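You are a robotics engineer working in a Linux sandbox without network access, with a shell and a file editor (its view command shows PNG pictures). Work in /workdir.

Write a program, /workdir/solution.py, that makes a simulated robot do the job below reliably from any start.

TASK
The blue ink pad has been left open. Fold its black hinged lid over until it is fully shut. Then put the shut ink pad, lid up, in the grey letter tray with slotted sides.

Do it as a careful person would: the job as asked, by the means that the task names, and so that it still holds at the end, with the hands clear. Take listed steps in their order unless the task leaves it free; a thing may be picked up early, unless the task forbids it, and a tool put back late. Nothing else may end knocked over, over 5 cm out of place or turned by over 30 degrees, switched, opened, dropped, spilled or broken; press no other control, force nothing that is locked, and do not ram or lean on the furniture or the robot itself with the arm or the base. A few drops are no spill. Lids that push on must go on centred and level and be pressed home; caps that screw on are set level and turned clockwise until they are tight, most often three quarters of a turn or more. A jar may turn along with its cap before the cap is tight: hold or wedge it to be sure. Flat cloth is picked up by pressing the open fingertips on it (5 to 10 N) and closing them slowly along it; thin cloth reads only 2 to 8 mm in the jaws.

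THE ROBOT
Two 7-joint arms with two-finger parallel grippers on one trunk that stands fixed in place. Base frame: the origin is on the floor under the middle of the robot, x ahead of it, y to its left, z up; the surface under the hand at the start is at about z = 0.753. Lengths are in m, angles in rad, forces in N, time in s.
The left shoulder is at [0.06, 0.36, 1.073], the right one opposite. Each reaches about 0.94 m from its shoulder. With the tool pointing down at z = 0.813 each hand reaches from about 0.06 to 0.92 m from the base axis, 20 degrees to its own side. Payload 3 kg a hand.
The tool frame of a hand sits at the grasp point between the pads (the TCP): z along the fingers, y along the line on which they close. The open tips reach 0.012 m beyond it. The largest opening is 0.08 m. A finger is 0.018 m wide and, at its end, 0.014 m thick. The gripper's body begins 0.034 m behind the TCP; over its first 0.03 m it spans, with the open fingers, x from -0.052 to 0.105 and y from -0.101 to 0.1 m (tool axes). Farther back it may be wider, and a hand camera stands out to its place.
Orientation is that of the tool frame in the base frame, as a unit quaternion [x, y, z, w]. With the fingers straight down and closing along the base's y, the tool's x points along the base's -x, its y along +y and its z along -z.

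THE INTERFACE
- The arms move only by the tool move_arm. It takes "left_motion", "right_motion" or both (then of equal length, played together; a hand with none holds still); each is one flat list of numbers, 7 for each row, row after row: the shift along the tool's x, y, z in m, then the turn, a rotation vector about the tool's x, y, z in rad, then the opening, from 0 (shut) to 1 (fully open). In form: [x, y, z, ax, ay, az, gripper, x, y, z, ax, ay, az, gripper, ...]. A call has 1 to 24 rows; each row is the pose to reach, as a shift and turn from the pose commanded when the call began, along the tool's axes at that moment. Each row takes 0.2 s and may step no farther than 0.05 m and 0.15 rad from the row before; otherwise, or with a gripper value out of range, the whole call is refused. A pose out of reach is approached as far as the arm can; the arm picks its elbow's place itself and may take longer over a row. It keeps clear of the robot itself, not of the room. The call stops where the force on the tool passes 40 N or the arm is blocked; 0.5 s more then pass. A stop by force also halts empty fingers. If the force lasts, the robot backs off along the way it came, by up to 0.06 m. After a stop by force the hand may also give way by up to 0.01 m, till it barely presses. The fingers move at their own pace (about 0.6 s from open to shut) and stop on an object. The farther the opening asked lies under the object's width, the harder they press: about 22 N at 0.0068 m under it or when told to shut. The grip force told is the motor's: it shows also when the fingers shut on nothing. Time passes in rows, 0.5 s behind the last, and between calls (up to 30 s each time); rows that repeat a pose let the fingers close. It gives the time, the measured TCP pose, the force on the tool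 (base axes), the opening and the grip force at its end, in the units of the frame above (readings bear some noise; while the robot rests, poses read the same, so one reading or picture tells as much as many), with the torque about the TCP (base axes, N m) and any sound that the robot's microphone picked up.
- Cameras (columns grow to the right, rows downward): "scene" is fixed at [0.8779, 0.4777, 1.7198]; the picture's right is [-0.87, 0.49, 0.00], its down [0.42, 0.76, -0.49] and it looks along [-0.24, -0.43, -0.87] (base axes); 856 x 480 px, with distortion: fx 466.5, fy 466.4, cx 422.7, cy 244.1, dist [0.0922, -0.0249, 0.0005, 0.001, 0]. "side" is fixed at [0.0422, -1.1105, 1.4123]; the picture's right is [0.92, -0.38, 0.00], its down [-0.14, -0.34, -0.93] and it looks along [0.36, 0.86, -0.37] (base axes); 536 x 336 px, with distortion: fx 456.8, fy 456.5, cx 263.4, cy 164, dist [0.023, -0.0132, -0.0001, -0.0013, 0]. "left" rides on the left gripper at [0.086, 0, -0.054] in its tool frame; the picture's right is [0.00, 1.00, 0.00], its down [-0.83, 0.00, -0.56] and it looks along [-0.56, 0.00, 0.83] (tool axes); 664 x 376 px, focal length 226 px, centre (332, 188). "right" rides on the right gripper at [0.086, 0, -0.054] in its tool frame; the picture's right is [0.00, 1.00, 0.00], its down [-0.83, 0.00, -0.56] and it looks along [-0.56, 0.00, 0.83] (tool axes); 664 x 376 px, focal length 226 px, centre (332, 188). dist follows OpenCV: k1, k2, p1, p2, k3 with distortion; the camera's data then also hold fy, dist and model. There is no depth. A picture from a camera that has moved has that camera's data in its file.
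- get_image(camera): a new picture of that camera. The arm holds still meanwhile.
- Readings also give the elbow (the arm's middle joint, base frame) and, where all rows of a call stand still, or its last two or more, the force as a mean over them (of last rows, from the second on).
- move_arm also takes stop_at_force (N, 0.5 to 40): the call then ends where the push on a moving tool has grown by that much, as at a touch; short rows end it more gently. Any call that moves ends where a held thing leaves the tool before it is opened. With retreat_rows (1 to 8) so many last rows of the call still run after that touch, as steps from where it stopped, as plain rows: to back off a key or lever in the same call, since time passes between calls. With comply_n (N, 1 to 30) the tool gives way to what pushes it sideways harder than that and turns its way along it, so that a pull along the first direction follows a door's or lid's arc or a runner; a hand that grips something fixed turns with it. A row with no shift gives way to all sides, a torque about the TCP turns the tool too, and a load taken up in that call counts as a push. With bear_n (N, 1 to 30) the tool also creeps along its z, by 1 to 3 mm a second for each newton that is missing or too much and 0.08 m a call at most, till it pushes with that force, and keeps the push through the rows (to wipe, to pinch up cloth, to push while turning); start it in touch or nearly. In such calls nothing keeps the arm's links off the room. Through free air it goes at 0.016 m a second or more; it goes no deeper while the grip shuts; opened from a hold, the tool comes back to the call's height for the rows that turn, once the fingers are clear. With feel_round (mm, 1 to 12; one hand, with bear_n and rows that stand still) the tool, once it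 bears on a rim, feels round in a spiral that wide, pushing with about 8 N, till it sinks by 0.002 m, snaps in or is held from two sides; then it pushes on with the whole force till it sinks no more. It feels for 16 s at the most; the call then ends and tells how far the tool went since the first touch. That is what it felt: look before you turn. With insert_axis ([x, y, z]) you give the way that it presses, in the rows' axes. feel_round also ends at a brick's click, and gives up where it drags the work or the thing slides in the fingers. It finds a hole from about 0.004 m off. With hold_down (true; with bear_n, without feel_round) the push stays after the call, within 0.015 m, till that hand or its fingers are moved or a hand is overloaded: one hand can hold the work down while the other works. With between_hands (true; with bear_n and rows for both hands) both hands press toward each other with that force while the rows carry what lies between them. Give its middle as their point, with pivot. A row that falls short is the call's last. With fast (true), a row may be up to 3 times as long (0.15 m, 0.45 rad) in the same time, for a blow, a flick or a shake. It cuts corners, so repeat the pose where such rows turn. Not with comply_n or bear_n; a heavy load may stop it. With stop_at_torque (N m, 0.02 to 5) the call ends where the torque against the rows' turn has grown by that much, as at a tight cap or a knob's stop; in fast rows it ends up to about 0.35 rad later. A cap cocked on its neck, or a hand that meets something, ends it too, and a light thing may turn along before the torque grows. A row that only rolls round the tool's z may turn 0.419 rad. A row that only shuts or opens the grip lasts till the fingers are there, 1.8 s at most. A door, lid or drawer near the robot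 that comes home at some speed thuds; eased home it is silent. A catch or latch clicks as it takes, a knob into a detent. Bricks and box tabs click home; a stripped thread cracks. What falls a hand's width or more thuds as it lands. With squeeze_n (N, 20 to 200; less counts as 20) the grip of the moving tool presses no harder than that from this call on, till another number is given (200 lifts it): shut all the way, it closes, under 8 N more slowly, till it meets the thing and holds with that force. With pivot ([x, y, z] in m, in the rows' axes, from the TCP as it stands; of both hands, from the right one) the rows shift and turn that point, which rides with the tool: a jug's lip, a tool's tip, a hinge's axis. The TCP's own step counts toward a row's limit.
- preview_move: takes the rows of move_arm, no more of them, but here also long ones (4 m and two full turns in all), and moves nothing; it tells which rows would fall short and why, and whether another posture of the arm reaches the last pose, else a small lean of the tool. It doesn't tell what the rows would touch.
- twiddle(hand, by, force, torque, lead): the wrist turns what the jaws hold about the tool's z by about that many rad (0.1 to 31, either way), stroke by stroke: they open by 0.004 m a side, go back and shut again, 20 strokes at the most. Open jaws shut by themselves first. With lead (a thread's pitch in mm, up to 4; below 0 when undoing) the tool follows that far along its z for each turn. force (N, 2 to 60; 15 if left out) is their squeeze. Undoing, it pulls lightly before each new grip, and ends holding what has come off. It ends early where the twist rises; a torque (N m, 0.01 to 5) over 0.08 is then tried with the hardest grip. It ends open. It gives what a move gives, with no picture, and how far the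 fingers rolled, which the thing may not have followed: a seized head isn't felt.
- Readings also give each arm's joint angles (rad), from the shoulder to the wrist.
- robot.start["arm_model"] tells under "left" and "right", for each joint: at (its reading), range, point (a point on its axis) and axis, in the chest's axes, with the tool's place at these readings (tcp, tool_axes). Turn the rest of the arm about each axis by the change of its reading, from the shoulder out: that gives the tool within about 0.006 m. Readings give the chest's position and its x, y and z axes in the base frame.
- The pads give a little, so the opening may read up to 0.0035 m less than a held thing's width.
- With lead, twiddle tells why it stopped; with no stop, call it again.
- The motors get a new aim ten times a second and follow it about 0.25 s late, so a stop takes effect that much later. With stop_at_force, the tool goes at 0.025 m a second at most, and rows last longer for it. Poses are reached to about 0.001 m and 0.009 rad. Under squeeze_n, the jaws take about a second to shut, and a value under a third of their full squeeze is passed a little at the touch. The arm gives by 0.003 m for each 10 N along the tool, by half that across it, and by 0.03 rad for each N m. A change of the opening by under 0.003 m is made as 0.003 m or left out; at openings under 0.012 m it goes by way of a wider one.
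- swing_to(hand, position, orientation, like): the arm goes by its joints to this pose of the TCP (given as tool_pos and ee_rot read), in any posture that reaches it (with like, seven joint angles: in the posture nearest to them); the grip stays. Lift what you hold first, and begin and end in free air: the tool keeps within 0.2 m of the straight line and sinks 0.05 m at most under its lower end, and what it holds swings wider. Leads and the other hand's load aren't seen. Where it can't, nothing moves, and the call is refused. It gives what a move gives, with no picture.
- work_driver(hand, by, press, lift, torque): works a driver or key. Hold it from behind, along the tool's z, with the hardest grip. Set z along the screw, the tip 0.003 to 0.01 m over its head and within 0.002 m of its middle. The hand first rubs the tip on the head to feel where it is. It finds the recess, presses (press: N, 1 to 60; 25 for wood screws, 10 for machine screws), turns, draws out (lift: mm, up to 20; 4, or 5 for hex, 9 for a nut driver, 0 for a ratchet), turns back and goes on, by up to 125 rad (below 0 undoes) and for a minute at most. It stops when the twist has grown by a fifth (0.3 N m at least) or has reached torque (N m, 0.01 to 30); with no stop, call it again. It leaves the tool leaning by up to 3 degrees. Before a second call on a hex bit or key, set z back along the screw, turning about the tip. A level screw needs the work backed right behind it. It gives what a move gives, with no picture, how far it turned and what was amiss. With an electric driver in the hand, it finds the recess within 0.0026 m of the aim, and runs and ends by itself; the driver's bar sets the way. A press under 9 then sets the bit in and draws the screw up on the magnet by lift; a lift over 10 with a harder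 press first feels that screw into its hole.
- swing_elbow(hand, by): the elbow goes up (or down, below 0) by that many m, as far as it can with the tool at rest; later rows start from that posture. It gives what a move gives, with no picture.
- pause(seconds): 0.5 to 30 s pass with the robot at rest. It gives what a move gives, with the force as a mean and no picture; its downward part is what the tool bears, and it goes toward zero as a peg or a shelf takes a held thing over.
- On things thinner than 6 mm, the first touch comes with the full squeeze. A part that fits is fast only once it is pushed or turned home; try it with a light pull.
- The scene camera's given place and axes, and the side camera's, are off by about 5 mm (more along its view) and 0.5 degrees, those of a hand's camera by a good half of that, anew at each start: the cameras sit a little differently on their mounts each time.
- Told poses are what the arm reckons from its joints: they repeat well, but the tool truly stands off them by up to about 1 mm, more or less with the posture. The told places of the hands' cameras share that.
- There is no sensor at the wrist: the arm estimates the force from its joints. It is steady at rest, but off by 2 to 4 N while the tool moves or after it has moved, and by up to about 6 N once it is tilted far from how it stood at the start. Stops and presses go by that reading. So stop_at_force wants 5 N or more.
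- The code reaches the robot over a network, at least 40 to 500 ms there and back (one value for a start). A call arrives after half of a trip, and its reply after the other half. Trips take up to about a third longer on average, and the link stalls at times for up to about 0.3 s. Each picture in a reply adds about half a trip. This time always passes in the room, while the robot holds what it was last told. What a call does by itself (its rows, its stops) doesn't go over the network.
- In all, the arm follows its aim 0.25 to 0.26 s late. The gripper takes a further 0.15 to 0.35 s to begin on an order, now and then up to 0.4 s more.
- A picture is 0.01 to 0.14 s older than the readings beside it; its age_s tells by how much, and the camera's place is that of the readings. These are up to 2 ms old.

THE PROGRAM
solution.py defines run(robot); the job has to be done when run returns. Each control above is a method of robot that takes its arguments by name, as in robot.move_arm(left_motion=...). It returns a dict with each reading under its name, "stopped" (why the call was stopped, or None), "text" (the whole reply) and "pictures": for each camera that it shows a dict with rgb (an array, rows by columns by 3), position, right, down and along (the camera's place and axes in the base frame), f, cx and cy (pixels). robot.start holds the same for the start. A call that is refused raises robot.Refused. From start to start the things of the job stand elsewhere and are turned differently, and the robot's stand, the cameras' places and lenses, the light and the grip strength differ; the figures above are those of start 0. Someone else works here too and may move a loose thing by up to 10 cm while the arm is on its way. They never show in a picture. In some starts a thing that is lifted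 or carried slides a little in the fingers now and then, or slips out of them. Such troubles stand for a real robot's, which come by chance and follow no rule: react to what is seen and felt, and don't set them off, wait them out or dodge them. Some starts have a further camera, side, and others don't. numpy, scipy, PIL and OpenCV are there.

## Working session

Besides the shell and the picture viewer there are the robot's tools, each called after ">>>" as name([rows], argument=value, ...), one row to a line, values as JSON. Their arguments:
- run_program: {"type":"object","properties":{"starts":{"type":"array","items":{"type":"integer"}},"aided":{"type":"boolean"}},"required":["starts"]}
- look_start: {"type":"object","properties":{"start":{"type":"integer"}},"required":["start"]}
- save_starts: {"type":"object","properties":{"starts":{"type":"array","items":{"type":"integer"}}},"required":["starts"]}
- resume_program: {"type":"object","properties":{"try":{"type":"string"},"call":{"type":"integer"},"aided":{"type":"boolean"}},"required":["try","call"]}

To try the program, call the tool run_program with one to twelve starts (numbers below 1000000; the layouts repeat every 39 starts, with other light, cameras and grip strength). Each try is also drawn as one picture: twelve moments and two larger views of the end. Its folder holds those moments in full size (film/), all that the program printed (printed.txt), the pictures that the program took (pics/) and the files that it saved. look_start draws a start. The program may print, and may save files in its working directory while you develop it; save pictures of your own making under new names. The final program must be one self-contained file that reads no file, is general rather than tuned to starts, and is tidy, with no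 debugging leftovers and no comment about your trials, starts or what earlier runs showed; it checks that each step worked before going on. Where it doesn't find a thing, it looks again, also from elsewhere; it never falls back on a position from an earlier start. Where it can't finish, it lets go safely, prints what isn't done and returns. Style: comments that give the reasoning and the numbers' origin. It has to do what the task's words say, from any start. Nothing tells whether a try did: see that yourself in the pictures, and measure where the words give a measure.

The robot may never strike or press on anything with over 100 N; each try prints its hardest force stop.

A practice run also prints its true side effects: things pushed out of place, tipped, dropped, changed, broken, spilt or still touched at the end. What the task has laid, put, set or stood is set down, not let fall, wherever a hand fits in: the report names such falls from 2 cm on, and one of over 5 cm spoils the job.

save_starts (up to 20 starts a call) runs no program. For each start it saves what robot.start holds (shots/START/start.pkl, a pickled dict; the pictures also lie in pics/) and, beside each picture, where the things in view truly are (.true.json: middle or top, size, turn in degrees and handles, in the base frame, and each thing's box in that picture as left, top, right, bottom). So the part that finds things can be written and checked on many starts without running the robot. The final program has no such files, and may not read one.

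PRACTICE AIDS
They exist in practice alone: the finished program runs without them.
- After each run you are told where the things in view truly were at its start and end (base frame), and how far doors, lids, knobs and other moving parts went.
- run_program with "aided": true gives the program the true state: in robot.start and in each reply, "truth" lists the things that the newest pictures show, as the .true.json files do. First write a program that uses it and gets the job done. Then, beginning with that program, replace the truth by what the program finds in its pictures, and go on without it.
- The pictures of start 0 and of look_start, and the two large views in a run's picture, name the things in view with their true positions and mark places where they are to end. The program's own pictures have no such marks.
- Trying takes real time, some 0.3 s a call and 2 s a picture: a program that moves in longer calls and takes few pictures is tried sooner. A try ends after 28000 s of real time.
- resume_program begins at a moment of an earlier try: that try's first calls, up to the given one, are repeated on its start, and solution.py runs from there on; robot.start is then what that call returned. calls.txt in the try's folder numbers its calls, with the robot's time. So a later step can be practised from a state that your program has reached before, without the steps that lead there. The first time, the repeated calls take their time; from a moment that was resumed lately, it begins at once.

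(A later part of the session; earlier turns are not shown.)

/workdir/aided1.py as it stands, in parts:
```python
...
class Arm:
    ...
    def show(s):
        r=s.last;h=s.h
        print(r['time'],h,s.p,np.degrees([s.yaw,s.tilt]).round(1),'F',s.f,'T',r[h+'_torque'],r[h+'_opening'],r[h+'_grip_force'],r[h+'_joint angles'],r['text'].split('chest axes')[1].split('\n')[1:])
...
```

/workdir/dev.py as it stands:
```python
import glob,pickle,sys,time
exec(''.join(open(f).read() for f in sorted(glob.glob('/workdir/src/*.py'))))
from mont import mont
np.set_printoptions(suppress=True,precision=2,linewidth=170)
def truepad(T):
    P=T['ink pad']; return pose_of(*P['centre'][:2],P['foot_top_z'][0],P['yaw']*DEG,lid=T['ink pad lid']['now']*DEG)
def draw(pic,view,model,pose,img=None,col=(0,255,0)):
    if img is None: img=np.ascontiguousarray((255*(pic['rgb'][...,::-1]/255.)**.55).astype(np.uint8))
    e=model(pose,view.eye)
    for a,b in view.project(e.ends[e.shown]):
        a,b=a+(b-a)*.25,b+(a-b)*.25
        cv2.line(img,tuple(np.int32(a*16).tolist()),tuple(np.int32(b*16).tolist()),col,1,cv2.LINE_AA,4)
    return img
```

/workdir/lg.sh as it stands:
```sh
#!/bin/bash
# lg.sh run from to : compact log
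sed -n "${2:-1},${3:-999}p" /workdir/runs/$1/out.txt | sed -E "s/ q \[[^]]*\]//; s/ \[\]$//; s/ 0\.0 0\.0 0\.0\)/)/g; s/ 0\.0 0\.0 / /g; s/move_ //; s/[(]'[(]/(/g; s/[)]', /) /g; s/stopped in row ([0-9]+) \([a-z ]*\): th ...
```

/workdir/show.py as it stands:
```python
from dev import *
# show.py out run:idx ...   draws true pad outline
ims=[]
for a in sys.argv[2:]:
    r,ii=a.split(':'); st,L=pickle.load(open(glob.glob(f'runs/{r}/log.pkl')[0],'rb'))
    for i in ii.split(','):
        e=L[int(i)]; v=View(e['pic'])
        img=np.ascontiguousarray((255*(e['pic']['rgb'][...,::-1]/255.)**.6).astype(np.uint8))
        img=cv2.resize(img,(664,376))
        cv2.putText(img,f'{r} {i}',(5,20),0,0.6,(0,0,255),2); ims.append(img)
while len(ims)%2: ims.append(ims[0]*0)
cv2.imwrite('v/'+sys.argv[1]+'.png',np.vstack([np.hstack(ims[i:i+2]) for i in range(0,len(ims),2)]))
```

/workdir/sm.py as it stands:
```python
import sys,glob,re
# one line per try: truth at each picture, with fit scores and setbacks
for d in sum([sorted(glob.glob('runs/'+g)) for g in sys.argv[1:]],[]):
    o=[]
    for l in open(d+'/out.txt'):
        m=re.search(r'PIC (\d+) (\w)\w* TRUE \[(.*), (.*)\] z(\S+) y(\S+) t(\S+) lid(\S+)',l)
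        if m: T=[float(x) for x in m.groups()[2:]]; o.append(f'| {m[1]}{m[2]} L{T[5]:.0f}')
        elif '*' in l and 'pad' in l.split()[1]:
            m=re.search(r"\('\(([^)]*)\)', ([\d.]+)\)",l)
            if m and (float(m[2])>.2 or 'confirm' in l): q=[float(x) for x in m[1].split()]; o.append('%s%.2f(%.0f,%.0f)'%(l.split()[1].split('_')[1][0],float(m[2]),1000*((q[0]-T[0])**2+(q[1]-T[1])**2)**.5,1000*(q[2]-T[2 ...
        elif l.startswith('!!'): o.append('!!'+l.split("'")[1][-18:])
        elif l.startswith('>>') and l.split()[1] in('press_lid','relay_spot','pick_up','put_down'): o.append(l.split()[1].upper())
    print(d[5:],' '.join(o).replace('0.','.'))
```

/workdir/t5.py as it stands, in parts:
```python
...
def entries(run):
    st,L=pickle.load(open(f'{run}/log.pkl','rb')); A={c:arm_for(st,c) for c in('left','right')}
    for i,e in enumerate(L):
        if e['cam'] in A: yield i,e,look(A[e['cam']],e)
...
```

```bash
cd /workdir && ./lg.sh 013_start16 18 66 | grep -v -E 'tray_spot|search_open|>> sag' | cut -c1-110; grep -n -E "40 N|passed|blocked" runs/013_start16/out.txt | cut -c1-200; echo; ./lg.sh 013_start10 | grep -m1 -A22 '>> put_down' | grep -v '>> sag'| cut -c1-110
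```

```text
12 41.0 r [0.4866, -0.39, 0.9027] F [-0.6, 0.6, 1.6] 0.0798 ['stops so far: 1, the hardest at 51 N']
13 PIC 3 right TRUE [0.413, -0.336] z0.753 y-170.0 t0 lid-0.0
   * search_shut_pad find_pad [(0.4139 -0.3359 0.7542 9.6) 0.55)]
>> pick_up
14 45.1 r [0.4139, -0.3354, 0.89] F [1.0, 0.0, -0.9] 0.0798 ['stops so far: 1, the hardest at 51 N']
15 47.0 r [0.4142, -0.3358, 0.7973] F [1.6, -1.6, 1.6] 0.0798 ['stops so far: 1, the hardest at 51 N']
16 PIC 4 right TRUE [0.413, -0.336] z0.753 y-170.0 t0 lid-0.0
   * fit_shut_pad confirm_pad [(0.4138 -0.3361 0.7554 189.5) 0.54)]
17 48.8 r [0.4132, -0.3358, 0.7931] F [0.3, -1.3, 0.7] 0.0798 ['stops so far: 1, the hardest at 51 N']
18 53.3 r [0.4147, -0.3361, 0.7715] F [0.8, -0.6, 0.3] 0.0798 ['stops so far: 1, the hardest at 51 N']
19 55.5 r [0.4146, -0.3364, 0.7717] F [0.6, 0.9, 0.6] 0.0718 ['stops so far: 1, the hardest at 51 N']
20 57.9 r [0.4128, -0.3363, 0.8762] F [0.6, 0.2, -2.3] 0.0718 ['stops so far: 1, the hardest at 51 N']
21 PIC 5 right TRUE [0.411, -0.336] z0.859 y-171.0 t0 lid0.0
<< sag 0.0028
>> put_in_tray
22 64.0 r [0.8937, -0.1049, 0.8798] F [-0.5, 0.2, -2.2] 0.0715 ['stops so far: 1, the hardest at 51 N']
23 PIC 6 right TRUE [0.894, -0.105] z0.852 y-4.0 t0 lid0.0
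   * fit_tray put_in_tray [(0.9012 -0.0693 0.7538 176.2) 0.7)]
24 66.2 r [0.8929, -0.1047, 0.8491] F [0.7, 0.4, -1.9] 0.0715 ['stops so far: 1, the hardest at 51 N']
>> put_down
25 69.2 r [0.8923, -0.1045, 0.7944] F [-0.1, 1.4, -1.4] 0.0715 ['stops so far: 1, the hardest at 51 N']
26 72.8 r [0.8924, -0.1047, 0.7845] F [-0.7, 0.6, 0.0] 0.0715 ['stops so far: 1, the hardest at 51 N', 'STOP13
27 PIC 7 right TRUE [0.893, -0.104] z0.757 y-4.0 t0 lid-0.0
<< sag 0.0044
28 75.3 r [0.8928, -0.1048, 0.7847] F [1.0, 1.4, -0.8] 0.0715 ['stops so far: 1, the hardest at 51 N', 'STOP5 
29 PIC 8 right TRUE [0.894, -0.104] z0.757 y-4.0 t0 lid-0.0
<< sag 0.0025
30 77.7 r [0.8926, -0.1044, 0.7847] F [2.1, 0.4, -1.0] 0.0715 ['stops so far: 1, the hardest at 51 N', 'STOP5 
31 PIC 9 right TRUE [0.893, -0.104] z0.757 y-4.0 t0 lid-0.0
<< sag 0.0029
32 79.8 r [0.8916, -0.1048, 0.7845] F [2.5, 0.0, -0.9] 0.0715 ['stops so far: 1, the hardest at 51 N', 'STOP3 
33 PIC 10 right TRUE [0.893, -0.105] z0.757 y-4.0 t0 lid-0.0
<< sag 0.0026
!! put_down Setback('something is in the way of setting the ink pad down')
!! put_in_tray Setback('something is in the way of setting the ink pad down')
34 84.8 r [0.6545, -0.2215, 0.8771] F [1.1, 0.5, -3.1] 0.0608 ['stops so far: 1, the hardest at 51 N', 'STOP19
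35 86.7 r [0.6548, -0.2217, 0.8774] F [0.5, -0.2, -3.5] 0.0801 ['stops so far: 1, the hardest at 51 N']
36 87.7 r [0.6547, -0.2219, 0.8901] F [-1.2, 0.5, -2.9] 0.0801 ['stops so far: 1, the hardest at 51 N']
17:11 37.8 move_ r [0.4117, -0.3252, 0.7844] F [1.4, -0.5, -2.0] 0.0018 q [-0.017, 0.208, 0.077, 2.834, -0.157, 0.101, 1.625] ['heard: click', 'stops so far: 1, the hardest at 51 N', 'stopped in row 5

>> put_down
25 74.8 l [0.8769, 0.1937, 0.783] F [-2.0, 1.1, 0.1] 0.0716
26 79.2 l [0.8766, 0.1933, 0.7704] F [-2.6, 1.1, -0.8] 0.0716 ['STOP17 force on the tool changed by as muc']
27 PIC 7 left TRUE [0.877, 0.193] z0.746 y-174.0 t1 lid-0.0
<< sag -0.0005
28 82.0 l [0.877, 0.1929, 0.7696] F [-2.3, 1.6, -0.7] 0.0716 ['STOP6 force on the tool changed by as much']
29 PIC 8 left TRUE [0.877, 0.193] z0.746 y-175.0 t0 lid0.0
<< sag -0.0005
30 84.4 l [0.8768, 0.1937, 0.7698] F [-2.6, 1.0, 1.3] 0.0716 ['STOP4 force on the tool changed by as much']
31 PIC 9 left TRUE [0.877, 0.194] z0.746 y-175.0 t0 lid0.0
<< sag 0.0021
32 87.0 l [0.8759, 0.1935, 0.7698] F [-1.5, 1.4, 1.1] 0.0716 ['STOP5 force on the tool changed by as much']
33 PIC 10 left TRUE [0.876, 0.193] z0.746 y-175.0 t0 lid-0.0
<< sag 0.0019
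!! put_down Setback('something is in the way of setting the ink pad down')
!! put_in_tray Setback('something is in the way of setting the ink pad down')
34 93.4 l [0.5819, -0.0415, 0.8617] F [0.5, 2.6, -1.2] 0.0712
35 96.3 l [0.4235, -0.1625, 0.8635] F [-0.3, 0.3, -2.0] 0.0712
>> put_down
```

```bash
cd /workdir
sed -n 14,17p runs/013_start16/out.txt | cut -c1-260; python3 show.py a 013_start13:10,13 013_start4:7 013_start16:11
```

```text
   * fit_open_pad confirm_pad [('(0.4139 -0.3370 0.7507 189.7 0.0 0.0 92.9)', 0.52)]
9 31.8 move_ r [0.4124, -0.3272, 0.7979] F [1.7, -0.2, -0.6] 0.0018 q [-0.058, 0.152, 0.117, 2.845, -0.124, 0.145, 1.593] []
10 36.1 move_ r [0.4119, -0.3249, 0.7871] F [0.3, -0.3, 1.8] 0.0018 q [-0.026, 0.197, 0.086, 2.836, -0.152, 0.108, 1.62] ['stopped in row 18 (right hand): the force on the tool changed by as mu']
11 37.8 move_ r [0.4117, -0.3252, 0.7844] F [1.4, -0.5, -2.0] 0.0018 q [-0.017, 0.208, 0.077, 2.834, -0.157, 0.101, 1.625] ['heard: click', 'stops so far: 1, the hardest at 51 N', 'stopped in row 5 (right hand): the force on the tool passed its limit ']
```

View /workdir/v/a.png

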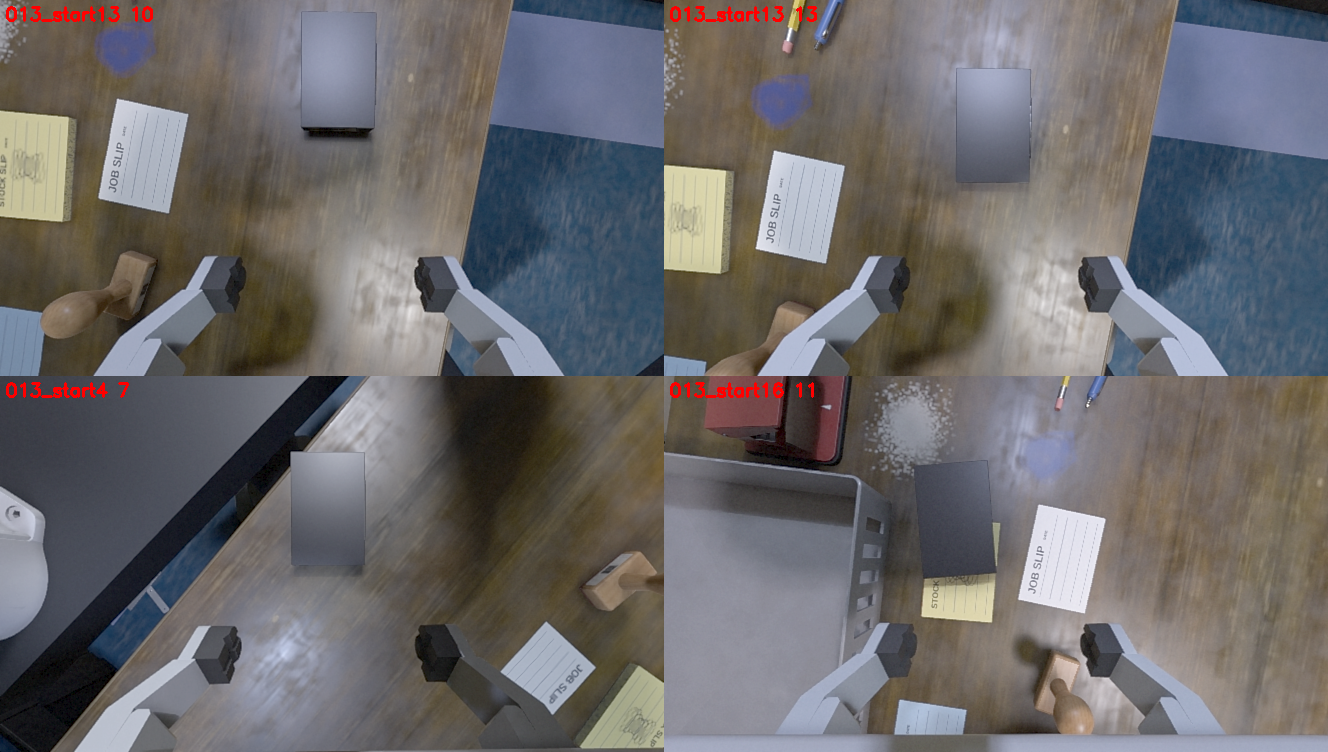

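```bash
cd /workdir && ls && wc -l src/*.py && cat build.sh && cat src/a_head.py src/b_view.py
```

```text
aided1.py
build.sh
dev.py
devwrap.py
exp_push.py
fcal.py
lg.sh
lib0.py
m1.py
mont.py
pics
runs
shots
show.py
sm.py
solution.py
src
src_v1
start0
summ.py
t1.py
t10.py
t11.py
t2.py
t3.py
t4.py
t5.py
t6.py
t7.py
t8.py
t9.py
v
   72 src/a_head.py
  240 src/b_view.py
  156 src/c_things.py
  170 src/d_arm.py
  447 src/e_job.py
 1085 total
#!/bin/bash
cd /workdir; cat src/*.py > solution.py; [ "$1" = dev ] && cat devwrap.py $2 >> solution.py; python3 -c "import solution" && wc -l solution.py
"""Fold the ink pad's lid shut, then put the pad, lid up, in the letter tray.

The pad and the tray are found by fitting their outlines to the pictures. The
fingertips sweep the lid round its hinge and press it home. The shut pad is then
taken by its long sides and set down on the tray's floor by touch. Each round of
the main loop starts from a fresh look, so a pad that was moved, or that slipped
out of the fingers, is simply taken up again from where it now lies.

Units are m, rad and N, in the base frame unless said otherwise.
"""
from collections import namedtuple
from copy import copy
from itertools import product

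import cv2
import numpy as np
from scipy import ndimage
from scipy.spatial.transform import Rotation

UP = np.array([0.0, 0.0, 1.0])
DEG = np.pi / 180

# The desk's top as specified; it is good to 0.01 m and only seeds the search.
DESK_GUESS = 0.75

# The ink pad's measured shape. Its x runs along the hinge, its y towards the
# hinge, and its origin is the middle of its underside.
PAD_SIZE = np.array([0.110, 0.072])
FELT_SIZE = np.array([0.100, 0.062])
FELT_TOP = 0.014
HINGE = np.array([0.0, 0.037, 0.0096])
LID_LENGTH = 0.073                      # from the hinge to the free edge
SHUT_TOP = 0.0172
LID_DEPTH = SHUT_TOP - HINGE[2]

# The tray's measured shape. Its x runs across it, from one slotted wall to the other,
# and its y from the open end, which has only a low lip, to the back wall.
TRAY_SIZE = np.array([0.255, 0.345])    # over the rim
TRAY_WALL = 0.0055
TRAY_FLOOR, TRAY_LIP, TRAY_RIM = 0.004, 0.011, 0.065
SLOTS = np.linspace(-0.1255, 0.1365, 12)    # their middles along the wall
SLOT_WIDTH, SLOT_LOW, SLOT_HIGH = 0.011, 0.018, 0.050

# A thing's pose is an array of these seven numbers; LID is the lid's opening angle.
X, Y, Z, YAW, PITCH, ROLL, LID = range(7)


def pose_of(x=0.0, y=0.0, z=0.0, yaw=0.0, pitch=0.0, roll=0.0, lid=0.0):
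    return np.array([x, y, z, yaw, pitch, roll, lid])


def axes_of(pose):
    return Rotation.from_euler("ZYX", pose[YAW:LID]).as_matrix()


def heading(angle):
    return np.array([np.cos(angle), np.sin(angle), 0.0])


def bearing(vector):
    return np.arctan2(vector[1], vector[0])


def wrap(angle, period=2 * np.pi):
    return (angle + period / 2) % period - period / 2


def apart(a, b):
    """The distance between two places as seen from above."""
    return np.hypot(a[0] - b[0], a[1] - b[1])


# ---------------------------------------------------------------------------
# Pictures and outline fitting
# ---------------------------------------------------------------------------

class Box(namedtuple("Box", "middle axes half")):
    def entry(self, eye, points):
        """Where the sight line to each point enters the box (1 at the point), or inf."""
        origin = (eye - self.middle) @ self.axes
        way = (points - eye) @ self.axes + 1e-12
        a, b = (-np.asarray(self.half) - origin) / way, (self.half - origin) / way
        near, far = np.minimum(a, b).max(-1), np.maximum(a, b).min(-1)
        return np.where((near < far) & (far > 0), near, np.inf)

    def outline(self, eye):
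        """The edges in pieces of about 2 cm, and which lie on the outline seen from eye."""
        half, local_eye = np.asarray(self.half), (eye - self.middle) @ self.axes
        ends, shown = [], []
        for k, s, t in product(range(3), (-1, 1), (-1, 1)):
            i, j = (k + 1) % 3, (k + 2) % 3
            count = round(half[k] / 0.01 - 0.4)
            line = np.zeros((count + 1, 3))
            line[:, k] = np.linspace(-half[k], half[k], count + 1)
            line[:, i], line[:, j] = s * half[i], t * half[j]
            ends += zip(line[:-1], line[1:])
            shown += [(s * local_eye[i] > half[i]) != (t * local_eye[j] > half[j])] * count
        return self.middle + np.array(ends) @ self.axes.T, np.array(shown)


class View:
    """A picture with its camera.

    Pixels are kept as log brightness, log(blue/green) and log(green/red): a shadow,
    however deep, changes the last two little, and a step in any of them does not
    depend on the exposure.
    """

    def __init__(self, picture):
        self.eye = np.array(picture["position"], float)
        self.axes = np.array([picture["right"], picture["down"], picture["along"]], float)
        self.focal = np.array([picture["f"], picture.get("fy", picture["f"])])
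        self.centre = np.array([picture["cx"], picture["cy"]]) - 0.5
        self.dist = picture.get("dist")
        # The offset of 3 grey levels keeps the grain in black areas from dominating.
        rgb = cv2.GaussianBlur(np.asarray(picture["rgb"], np.float32), (0, 0), 0.6) + 3
        light = rgb.mean(2)
        self.pixels = np.log(np.dstack([light / np.median(light), rgb[..., 2] / rgb[..., 1],
                                        rgb[..., 1] / rgb[..., 0]]))
        self.clear = np.ones(light.shape, np.float32)

    def project(self, points):
        """Column and row of each point; far outside the picture if it is behind the camera."""
        q = (points - self.eye) @ self.axes.T
        depth = np.maximum(q[..., 2], 1e-3)
        x, y = q[..., 0] / depth, q[..., 1] / depth
        if self.dist is not None:
            k1, k2, p1, p2, k3 = self.dist
            r = np.minimum(x * x + y * y, 2.0)      # the polynomial folds back beyond this
            gain = 1 + r * (k1 + r * (k2 + r * k3))
            x, y = (x * gain + 2 * p1 * x * y + p2 * (r + 2 * x * x),
                    y * gain + 2 * p2 * x * y + p1 * (r + 2 * y * y))
        return np.clip(np.stack([x, y], -1) * self.focal + self.centre, -9999, 9999)

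    def read(self, at):
        """The colours at a 2-D array of picture places, and whether each is in sight."""
        at = at.astype(np.float32)
        colours = cv2.remap(self.pixels, at, None, cv2.INTER_LINEAR,
                            borderMode=cv2.BORDER_REPLICATE)
        return colours, cv2.remap(self.clear, at, None, cv2.INTER_LINEAR) > 0.99

    def hide(self, boxes):
        """Mark what these boxes cover as out of sight (hand cameras: no distortion)."""
        rows, columns = np.indices(self.clear.shape)
        flat = (np.dstack([columns, rows]) - self.centre) / self.focal
        points = self.eye + np.dstack([flat, np.ones(rows.shape)]) @ self.axes
        for box in boxes:
            self.clear[np.isfinite(box.entry(self.eye, points))] = 0


# Kinds of edge: how much it counts that the inner side is darker, lighter, bluer,
# cooler or warmer than the outer. Colour steps are small, so they weigh more.
BLACK_EDGE = (1.0, 0.4, 0.0, 2.0, 0.3)
FELT_EDGE = (0.0, 0.0, 2.0, 0.0, 0.0)
GREY_EDGE = (0.6, 1.0, 0.0, 2.0, 0.0)
SLOT_EDGE = (1.0, 0.0, 0.0, 0.0, 2.0)
SEAM_EDGE = (1.0, 0.0, 0.0, 0.0, 0.0)

# Pieces of a thing's edges: their two ends, a point on their inner side, their
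# kind, and whether the camera can see them.
Edges = namedtuple("Edges", "ends inner kind shown")


def edges_of(ends, inner, kind, shown=True):
    count = len(ends)
    return Edges(np.asarray(ends), np.broadcast_to(inner, (count, 3)),
                 np.broadcast_to(kind, (count, 5)), np.broadcast_to(shown, count))


def joined(parts):
    return Edges(*map(np.concatenate, zip(*parts)))


def contrast(step, kind):
    """The strength of a colour step (inner minus outer) for this kind of edge."""
    light, blue, cool = step[..., 0], step[..., 1], step[..., 1] + step[..., 2]
    terms = (-light, light, blue, cool, -cool)
    return np.sqrt(sum((w * np.maximum(t, 0)) ** 2 for w, t in zip(kind, terms)))


def saturate(strength):
    """Into 0..1, so that many faint pieces of edge count for more than one glaring one."""
    return strength / (strength + 0.25)


def ramp(value, zero, one):
    return np.clip((value - zero) / (one - zero), 0, 1)


def like_felt(c):
    """Ink blue has log(B/G) over 0.5; sky blue and teal differ by their log(G/R)."""
    return ramp(c[..., 1], 0.25, 0.45) * ramp(c[..., 1] - c[..., 2], 0.1, 0.3)


def like_lid(c):
    """Black plastic is neutral to cool, and no brighter than its gloss makes it."""
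    cool = c[..., 1] + c[..., 2]
    return ramp(cool, -0.25, -0.03) * ramp(cool, 0.8, 0.5) * ramp(c[..., 0], 1.0, 0.2)


def like_tray(c):
    """The tray's grey has log(B/G) of 0.08 to 0.2 and log(G/R) near 0.04."""
    return (ramp(abs(c[..., 1] - 0.14), 0.17, 0.07) * ramp(abs(c[..., 2] - 0.04), 0.2, 0.09)
            * ramp(abs(c[..., 0] - 0.1), 1.4, 0.7))


SEARCH = np.arange(-40, 40.1, 0.5)      # px across an edge in which it is looked for


def edge_profiles(view, model, pose, spread):
    """For each piece of edge in sight: how edge-like the picture is at each offset
    across it, and how far each spread in the pose moves it that way, in px."""
    edges = model(pose, view.eye)
    ends = view.project(edges.ends)
    middle, run = ends.mean(1), ends[:, 1] - ends[:, 0]
    length = np.linalg.norm(run, axis=1)
    use = edges.shown & view.read(ends)[1].all(1) & (length > 2)
    if not use.any():
        return np.zeros((0, len(SEARCH))), np.zeros((0, np.count_nonzero(spread)))
    middle, run = middle[use], run[use]
    normal = run[:, ::-1] * (1, -1) / length[use, None]
    normal *= np.sign(((view.project(edges.inner[use]) - middle) * normal).sum(1))[:, None]

    across = middle[:, None] + SEARCH[:, None] * normal[:, None]
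    reads = [view.read(across + t * run[:, None]) for t in np.linspace(-0.45, 0.45, 13)]
    colours = np.mean([r[0] for r in reads], 0)
    # Brightness is stepped linearly, since its log would draw a blurred edge to the dark side.
    colours[..., 0] = np.exp(colours[..., 0])
    step = ndimage.correlate1d(colours, np.array([-1, -2, -2, -1, 0, 1, 2, 2, 1]) / 6, 1)
    step[..., 0] /= 0.7 * ndimage.maximum_filter1d(colours[..., 0], 21, 1)
    strength = contrast(step, edges.kind[use].T[..., None])
    # Soft shadow borders and gloss make broad humps; keep only what is under 7 px wide.
    strength -= ndimage.grey_opening(strength, (1, 15))
    strength *= np.all([r[1] for r in reads], 0)

    moves = [((view.project(model(pose + 0.1 * change, view.eye).ends[use]).mean(1) - middle)
              * normal).sum(1) / 0.1 for change in np.diag(spread)[spread > 0]]
    return saturate(strength), np.transpose(moves)


def fit(views, model, pose, spread):
    """The pose, within about the spread of the given one, at which the model's edges
    best meet those in the pictures, and how well they do (0 to 1)."""
    pose, score, free = np.array(pose, float), 0.0, spread > 0
    draws = np.random.default_rng(0).normal(size=(1500, free.sum()))
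    draws[0] = 0
    for widths in ((0.7, 0.35, 0.15, 0.05), (0.2, 0.07, 0.02)):
        profiles, moves = map(np.concatenate,
                              zip(*(edge_profiles(v, model, pose, spread) for v in views)))
        if len(profiles) < 4:
            return pose, 0.0
        best = np.zeros(free.sum())
        for width in widths:
            # Peaks are widened to the spacing of the trial poses, so none is missed.
            slack = 1 + 2 * int(0.3 * width * np.median(np.linalg.norm(moves, axis=1)))
            table = ndimage.maximum_filter1d(profiles, slack, 1)
            trials = best + width * draws
            at = np.clip((trials @ moves.T - SEARCH[0]) / 0.5, 0, len(SEARCH) - 1.001)
            pieces, low = np.arange(len(table)), at.astype(int)
            scores = (table[pieces, low] * (1 - at % 1) + table[pieces, low + 1] * (at % 1)).mean(1)
            pick = np.argmax(scores - 0.003 * (trials ** 2).sum(1))
            best, score = trials[pick], scores[pick]
        pose[free] += best * spread[free]
    return pose, score


def find_rectangles(views, middle, reach, cell, size, kind, likeness, count):
    """The best places within reach of middle for a level rectangle at middle's height,
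    as (score, x, y, yaw): edges along its four sides and the right colour within."""
    line = np.arange(-reach - size.max() / 2, reach + size.max() / 2, cell)
    along, across = np.meshgrid(line, line, indexing="ij")
    cells = np.round(size / cell).astype(int)
    # Cameras disagree by up to 0.015 m on where a thing is.
    slack = np.ones((1 + 2 * round(0.012 / cell) * (len(views) > 1),) * 2, np.uint8)
    maps = []
    for view in views:
        colours, clear = view.read(view.project(middle + np.dstack([along, across, 0 * along])))
        colours = cv2.GaussianBlur(colours, (0, 0), 0.6)
        maps.append((colours, np.float32(np.dstack([clear, clear * likeness(colours)]))))

    found = []
    for yaw in np.arange(0, 180, 4) * DEG:
        x = along * np.cos(yaw) - across * np.sin(yaw)
        y = along * np.sin(yaw) + across * np.cos(yaw)
        at = np.float32((np.dstack([y, x]) - line[0]) / cell)
        total = 0
        for pair in maps:
            colours, cover = (cv2.remap(m, at, None, cv2.INTER_LINEAR) for m in pair)
            clear = cv2.erode(cover[..., 0], np.ones((3, 3), np.uint8))[..., None]
            sides = 0
            for axis in (0, 1):
                order = 1 - 2 * axis
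                step = clear * (np.roll(colours, -1, axis) - np.roll(colours, 1, axis))
                step = cv2.blur(step, (7, 1)[::order])
                for sign in (1, -1):
                    side = cv2.blur(saturate(contrast(sign * step, kind)),
                                    (int(cells[1 - axis]), 1)[::order])
                    sides += np.sqrt(abs(np.roll(side, sign * round(cells[axis] / 2), axis)))
            inside = cv2.blur(cover[..., 1], (int(cells[1]), int(cells[0])))
            total += cv2.dilate((sides / 4) ** 2 * inside, slack) + 0.01 * sides * inside
        total[np.hypot(along, across) > reach] = 0
        peaks = np.flatnonzero((total == cv2.dilate(total, np.ones((15, 15), np.uint8)))
                               & (total > 0.03))
        found += [(total.flat[i], middle[0] + x.flat[i], middle[1] + y.flat[i], yaw) for i in peaks]

    best = []
    for one in sorted(found, reverse=True):
        if len(best) < count and all(apart(one[1:], b[1:]) > size.min() / 3 for b in best):
            best.append(one)
    return best
```

```bash
cd /workdir && cat src/c_things.py src/d_arm.py
```

```text
# ---------------------------------------------------------------------------
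# The things in the pictures
# ---------------------------------------------------------------------------

# Edges of a fully open fingertip, in mm in the tool's frame: the seam between its black
# rubber block and its light shank (two faces), the block's two ends, and the shank's back.
FINGER_EDGES = ((SEAM_EDGE, (9, 49.7, 10), (9, 49.3, -5.1)),
                (SEAM_EDGE, (9, 49.1, -5.1), (-8.5, 48.9, -5.1)),
                (BLACK_EDGE, (9, 41, 10), (9, 49.4, 10)),
                (BLACK_EDGE, (-8.5, 40, -5.1), (-8.5, 48.9, -5.1)),
                (GREY_EDGE, (9, 53.5, 10), (9, 53.5, -4.6)))


def finger_model(pose, _eye):
    """Both fingertips, where they seem to be if the camera sits off its told place by pose[:3]."""
    return joined(edges_of([np.multiply(ends, scale) - pose[:3]],
                           np.multiply((9, 43, -5), scale) - pose[:3], kind)
                  for scale in np.array([(1, 1, 1), (1, -1, 1)]) / 1000 for kind, *ends in FINGER_EDGES)


def pad_boxes(pose):
    """The pad's base, felt and lid."""
    axes = axes_of(pose)
    swung = axes @ Rotation.from_rotvec([-pose[LID], 0, 0]).as_matrix()
    rim = HINGE[2]
    return (Box(pose[:3] + axes[:, 2] * rim / 2, axes, np.r_[PAD_SIZE, rim] / 2),
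            Box(pose[:3] + axes[:, 2] * (rim + FELT_TOP) / 2, axes,
                np.r_[FELT_SIZE, FELT_TOP - rim] / 2),
            Box(pose[:3] + axes @ HINGE + swung @ (0, -HINGE[1], LID_DEPTH / 2), swung,
                np.r_[PAD_SIZE, LID_DEPTH] / 2))


def open_model(pose, eye):
    base, felt, lid = pad_boxes(pose)
    ends, shown = felt.outline(eye)
    parts = [edges_of(ends, felt.middle, FELT_EDGE, shown & (lid.entry(eye, ends).min(1) > 1))]
    # Where black lies against black there is no edge to see.
    for box, other in ((base, lid), (lid, base)):
        ends, shown = box.outline(eye)
        alone = np.isinf(other._replace(half=other.half + 0.003).entry(eye, ends.mean(1)))
        parts.append(edges_of(ends, box.middle, BLACK_EDGE, shown & alone))
    return joined(parts)


def shut_box(pose):
    axes = axes_of(pose)
    return Box(pose[:3] + axes[:, 2] * SHUT_TOP / 2, axes, np.r_[PAD_SIZE, SHUT_TOP] / 2)


def shut_model(pose, eye):
    box = shut_box(pose)
    ends, shown = box.outline(eye)
    return edges_of(ends, box.middle, BLACK_EDGE, shown)


def tray_model(pose, eye):
    """The outer edges of rim and lip, and the slots of a wall that is seen from within."""
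    axes = axes_of(pose)
    local_eye = (eye - pose[:3]) @ axes
    half_x, half_y = TRAY_SIZE / 2
    parts = []
    for side, end_y, end_z in ((-1, 0.0015 - half_y, TRAY_LIP), (1, half_y, TRAY_RIM)):
        for line in (np.linspace((side * half_x, -half_y, TRAY_RIM), (side * half_x, half_y, TRAY_RIM), 13),
                     np.linspace((-0.1, end_y, end_z), (0.1, end_y, end_z), 13)):
            parts.append(edges_of(np.stack([line[:-1], line[1:]], 1), line[0] * UP, GREY_EDGE))
        x = side * (half_x - TRAY_WALL)
        for edge in (-SLOT_WIDTH / 2, SLOT_WIDTH / 2):
            parts.append(edges_of([[(x, y + edge, SLOT_LOW), (x, y + edge, SLOT_HIGH)] for y in SLOTS],
                                  [(x, y, (SLOT_LOW + SLOT_HIGH) / 2) for y in SLOTS],
                                  SLOT_EDGE, side * (x - local_eye[0]) > 0.25 * local_eye[2]))
    local = joined(parts)
    return local._replace(ends=pose[:3] + local.ends @ axes.T, inner=pose[:3] + local.inner @ axes.T)


def face_colours(view, box, blind=None):
    """Colours of the parts of a box's top face that are in sight and not behind blind."""
    grid = np.dstack(np.meshgrid(np.linspace(-0.85, 0.85, 12), np.linspace(-0.8, 0.8, 8), [1.0]))
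    points = box.middle + (grid * box.half) @ box.axes.T
    colours, clear = view.read(view.project(points))
    if blind is not None:
        clear &= blind.entry(view.eye, points) > 1
    return colours[clear]


def share(likeness, colours):
    """The share of the colours that are as they should be; 1 where none is seen."""
    return (likeness(colours).sum() + 1) / (len(colours) + 1)


def fit_open_pad(view, pose, spread):
    pose, score = fit([view], open_model, pose, spread)
    _, felt, lid = pad_boxes(pose)
    # The lid's colour is no test here: at a glancing angle it mirrors desk and felt.
    return pose, score * share(like_felt, face_colours(view, felt, lid))


def fit_shut_pad(view, pose, spread):
    pose, score = fit([view], shut_model, pose, spread)
    colours = face_colours(view, shut_box(pose))
    return pose, score * share(like_lid, colours) * (len(colours) > 40)


def best_of(fits):
    return max(fits, key=lambda one: one[1], default=(None, 0.0))


def search_open_pad(view, middle, reach):
    """The open pad within reach of middle. The felt gives its place; which long side
    bears the lid, and at what angle, is settled by trying them."""
    spread = pose_of(0.005, 0.005, 0.008, 4 * DEG, lid=15 * DEG)
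    places = find_rectangles([view], middle + FELT_TOP * UP, reach, 0.002, FELT_SIZE,
                             FELT_EDGE, like_felt, 1)
    return best_of(fit_open_pad(view, pose_of(x, y, middle[2], yaw + flip, lid=lid * DEG), spread)
                   for _, x, y, yaw in places for flip in (0, np.pi) for lid in (60, 90, 120, 150))


def search_shut_pad(view, middle, reach):
    spread = pose_of(0.005, 0.005, 0.006, 4 * DEG)
    places = find_rectangles([view], middle + SHUT_TOP * UP, reach, 0.002, PAD_SIZE,
                             BLACK_EDGE, like_lid, 3)
    return best_of(fit_shut_pad(view, pose_of(x, y, middle[2], yaw), spread)
                   for _, x, y, yaw in places)


def fit_tray(view, pose, slack):
    pose, score = fit([view], tray_model, pose, pose_of(slack, slack, 0.003, slack / 0.25))
    floor = Box(pose[:3], axes_of(pose), np.r_[TRAY_SIZE / 2, TRAY_FLOOR])
    # A pose that puts most edges out of sight fits too easily.
    edges = tray_model(pose, view.eye)
    seen = np.sum(edges.shown & view.read(view.project(edges.ends))[1].all(1))
    return pose, score * share(like_tray, face_colours(view, floor)) * ramp(seen, 0, 55)


def search_tray(views, middle, reach):
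    """The tray within reach of middle: the grey rectangle whose rim and slots fit best
    over all views. Returns each view's fit of it."""
    places = find_rectangles(views, middle + TRAY_RIM * UP, reach, 0.006, TRAY_SIZE,
                             GREY_EDGE, like_tray, 2)
    # A wall's foot or its row of slots can pass for the rim. That puts the rectangle
    # some 0.05 m off, or crosswise.
    shifts = (-0.035, 0, 0.035)
    guesses = [pose_of(x + dx, y + dy, middle[2], yaw + quarter * np.pi / 2)
               for (_, x, y, yaw), dx, dy, quarter in product(places, shifts, shifts, range(4))]
    poses = [best_of(fit_tray(view, guess, 0.018) for guess in guesses)[0] for view in views if guesses]
    return max(([fit_tray(view, pose, 0.01) for view in views] for pose in poses),
               key=lambda fits: sum(score for _, score in fits), default=[])


def bare_desk(view, cells):
    """Which of a grid of points on the desk show plain wood: warm, and with no edge."""
    colours, clear = view.read(view.project(cells))
    colours = cv2.GaussianBlur(colours, (0, 0), 1)
    slope = np.hypot(*np.gradient(colours[..., 0]))
    return clear & (colours[..., 1] + colours[..., 2] < -0.1) & (colours[..., 0] < 0.8) & (slope < 0.08)


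# ---------------------------------------------------------------------------
# The arms
# ---------------------------------------------------------------------------

# A hand's pose is (x, y, z, yaw, tilt). The jaws always close level. Yaw is the
# bearing of the tool's x, the camera's side; tilt swings the fingers from straight
# down towards that side, which lifts the camera.
TILT = 4

TIP = 0.012                             # the fingertips reach this far beyond the TCP
FINGER_HALF = 0.009
JAWS = 0.08
PUSHING = 0.02                          # jaws together, but not squeezing each other
CAMERA = np.array([0.086, 0.0, -0.0545])

# From the arm model: the wrist's centre lies this far behind and beside the TCP,
# and gets at most 0.719 m from the shoulder.
WRIST_BEHIND, WRIST_BESIDE = 0.207, 0.088
EASY_REACH, FULL_REACH = 0.70, 0.712

# The TCP's height over the desk on the way. The tallest things there are 0.1 m high.
TRAVEL_HEIGHT = 0.14


class Setback(Exception):
    """A step did not work; look again and go on from what is seen."""


class Stuck(Exception):
    """The job cannot be finished."""


def hand_at(point, yaw, tilt):
    return np.r_[point[:3], yaw, tilt]


def raised(hand, by):
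    return hand + (0, 0, by, 0, 0)


def tool_axes(hand):
    ahead, tilt = heading(hand[YAW]), hand[TILT]
    x = ahead * np.cos(tilt) + UP * np.sin(tilt)
    z = ahead * np.sin(tilt) - UP * np.cos(tilt)
    return np.column_stack([x, np.cross(z, x), z])


class Arm:
    def __init__(self, robot, name):
        self.robot, self.name = robot, name
        self.side = 1 if name == "left" else -1
        self.shoulder = np.add(robot.start["chest position"],
                               robot.start["arm_model"][name]["point"][0])
        self.jaws = 1.0
        self.clicked = False
        self.finger_views, self.mount_error = [], np.zeros(3)
        self.take(robot.start)

    def take(self, reply):
        tcp = np.array(reply[f"{self.name}_tool_pos"])
        self.axes = Rotation.from_quat(reply[f"{self.name}_ee_rot"]).as_matrix()
        self.hand = self.unwound(hand_at(tcp, bearing(self.axes[:, 1]) + np.pi / 2,
                                         np.arctan2(self.axes[2, 0], -self.axes[2, 2])))
        self.opening = reply[f"{self.name}_opening"]
        self.force = np.array(reply[f"{self.name}_contact_force"])
        self.clicked |= any(line.startswith("heard") and "click" in line
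                            for line in reply["text"].splitlines())

    def holds_pad(self):
        """The soft tips make the opening read up to 0.0035 m under the true width."""
        return self.jaws == 0 and abs(self.opening - PAD_SIZE[1]) < 0.005

    def roll(self, hand):
        """About how far the last joint is from mid-range, where the camera faces the
        shoulder less 45 degrees. It goes 2.86 rad either way."""
        return wrap(hand[YAW] - bearing(self.shoulder - hand[:3]) + self.side * np.pi / 4)

    def unwound(self, hand):
        """The same pose with the yaw counted so that turning to it avoids the joint's stop."""
        middle = bearing(hand[:3] - self.shoulder) + np.pi - self.side * np.pi / 4
        return hand_at(hand, middle + self.roll(hand), hand[TILT])

    def stretch(self, hand):
        """The distance from shoulder to wrist that this pose needs."""
        z = tool_axes(hand)[:, 2]
        back = self.shoulder - hand[:3] + WRIST_BEHIND * z
        return np.hypot(back @ z, np.linalg.norm(back - (back @ z) * z) - WRIST_BESIDE)

    def strain(self, *hands, reach=EASY_REACH):
        """0 for poses at ease, 1 to 2 near the joints' limits, inf beyond them."""
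        worst = 0.0
        for hand in hands:
            stretch, roll = self.stretch(hand), abs(self.roll(hand)) / 2.5
            if not 0.27 < stretch < reach or roll > 1:
                return np.inf
            worst = max(worst, ((stretch - 0.5) / 0.2) ** 2 + roll ** 4)
        return worst

    def send(self, rows, **options):
        flat = [float(value) for row in rows for value in (*row, self.jaws)]
        reply = self.robot.move_arm(**{f"{self.name}_motion": flat}, **options)
        self.take(reply)
        return not reply["stopped"]

    def move(self, *hands, step=0.04, **options):
        """Go through these poses by at most step a row. False if stopped on the way."""
        path, last = [], self.hand
        for hand in map(self.unwound, hands):
            change = hand - last
            count = np.ceil(max(np.linalg.norm(change[:3]) / step, np.linalg.norm(change[3:]) / 0.13, 1))
            path += list(np.linspace(last, hand, int(count) + 1)[1:])
            last = hand
        loaded = self.holds_pad()
        for first in range(0, len(path), 24):
            if np.linalg.norm(path[first][:3] - self.hand[:3]) > step + 0.008:
                return False
            rows = [np.r_[(hand[:3] - self.hand[:3]) @ self.axes,
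                          Rotation.from_matrix(self.axes.T @ tool_axes(hand)).as_rotvec()]
                    for hand in path[first:first + 24]]
            if not self.send(rows, **options) or (loaded and not self.holds_pad()):
                return False
        return True

    def creep(self, hand):
        """Move at 4 mm/s, so that the arm's lag adds little force. True at a touch."""
        return not self.move(hand, step=0.0008, stop_at_force=6)

    def stay(self, rows, **options):
        return self.send([np.zeros(6)] * rows, **options)

    def set_jaws(self, jaws):
        self.jaws = jaws
        self.stay(2, squeeze_n=45)

    def is_at(self, hand):
        error = self.unwound(hand) - self.hand
        return np.linalg.norm(error[:3]) < 0.006 and np.linalg.norm(error[3:]) < 0.04

    def travel(self, hand, height):
        """Go to a pose by way of this height, with the jaws empty."""
        over = [raised(h, max(height - h[Z], 0)) for h in (self.hand, hand)]
        if not self.move(*over) or not self.is_at(over[1]):
            # A straight line can run a joint into its stop where another posture gets there.
            self.take(self.robot.swing_to(
                hand=self.name, position=over[1][:3].tolist(),
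                orientation=Rotation.from_matrix(tool_axes(hand)).as_quat().tolist()))
        if not self.is_at(hand) and not (self.move(hand, step=0.02) and self.is_at(hand)):
            raise Setback(f"the {self.name} hand did not get where it was sent")

    def look(self, picture=None):
        """A view from the hand. Its camera sits some millimetres off its told place, more
        than the jaws have to spare round the pad; the open fingers show by how much."""
        view = View(picture or self.robot.get_image(camera=self.name)["pictures"][self.name])
        tcp = view.eye - self.axes @ CAMERA
        if self.opening > JAWS - 0.001 and len(self.finger_views) < 4:
            # Several pictures are fitted at once, as light and background can mislead in one.
            riding = copy(view)
            riding.eye, riding.axes, riding.clear = CAMERA, view.axes @ self.axes, view.clear.copy()
            self.finger_views.append(riding)
            self.mount_error = best_of(
                fit(self.finger_views, finger_model, pose_of(*guess), pose_of(0.005, 0.005, 0.005))
                for guess in product((-0.004, 0.004), repeat=3))[0][:3]
        view.eye = view.eye + self.axes @ self.mount_error
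        fingers = [((0, side * (self.opening / 2 + out), z), half) for side in (-1, 1)
                   for out, z, half in ((0.008, 0.002, (0.01, 0.007, 0.011)),
                                        (0.017, -0.025, (0.012, 0.013, 0.018)))]
        view.hide([Box(tcp + self.axes @ at, self.axes, np.array(half)) for at, half in fingers])
        return view
```

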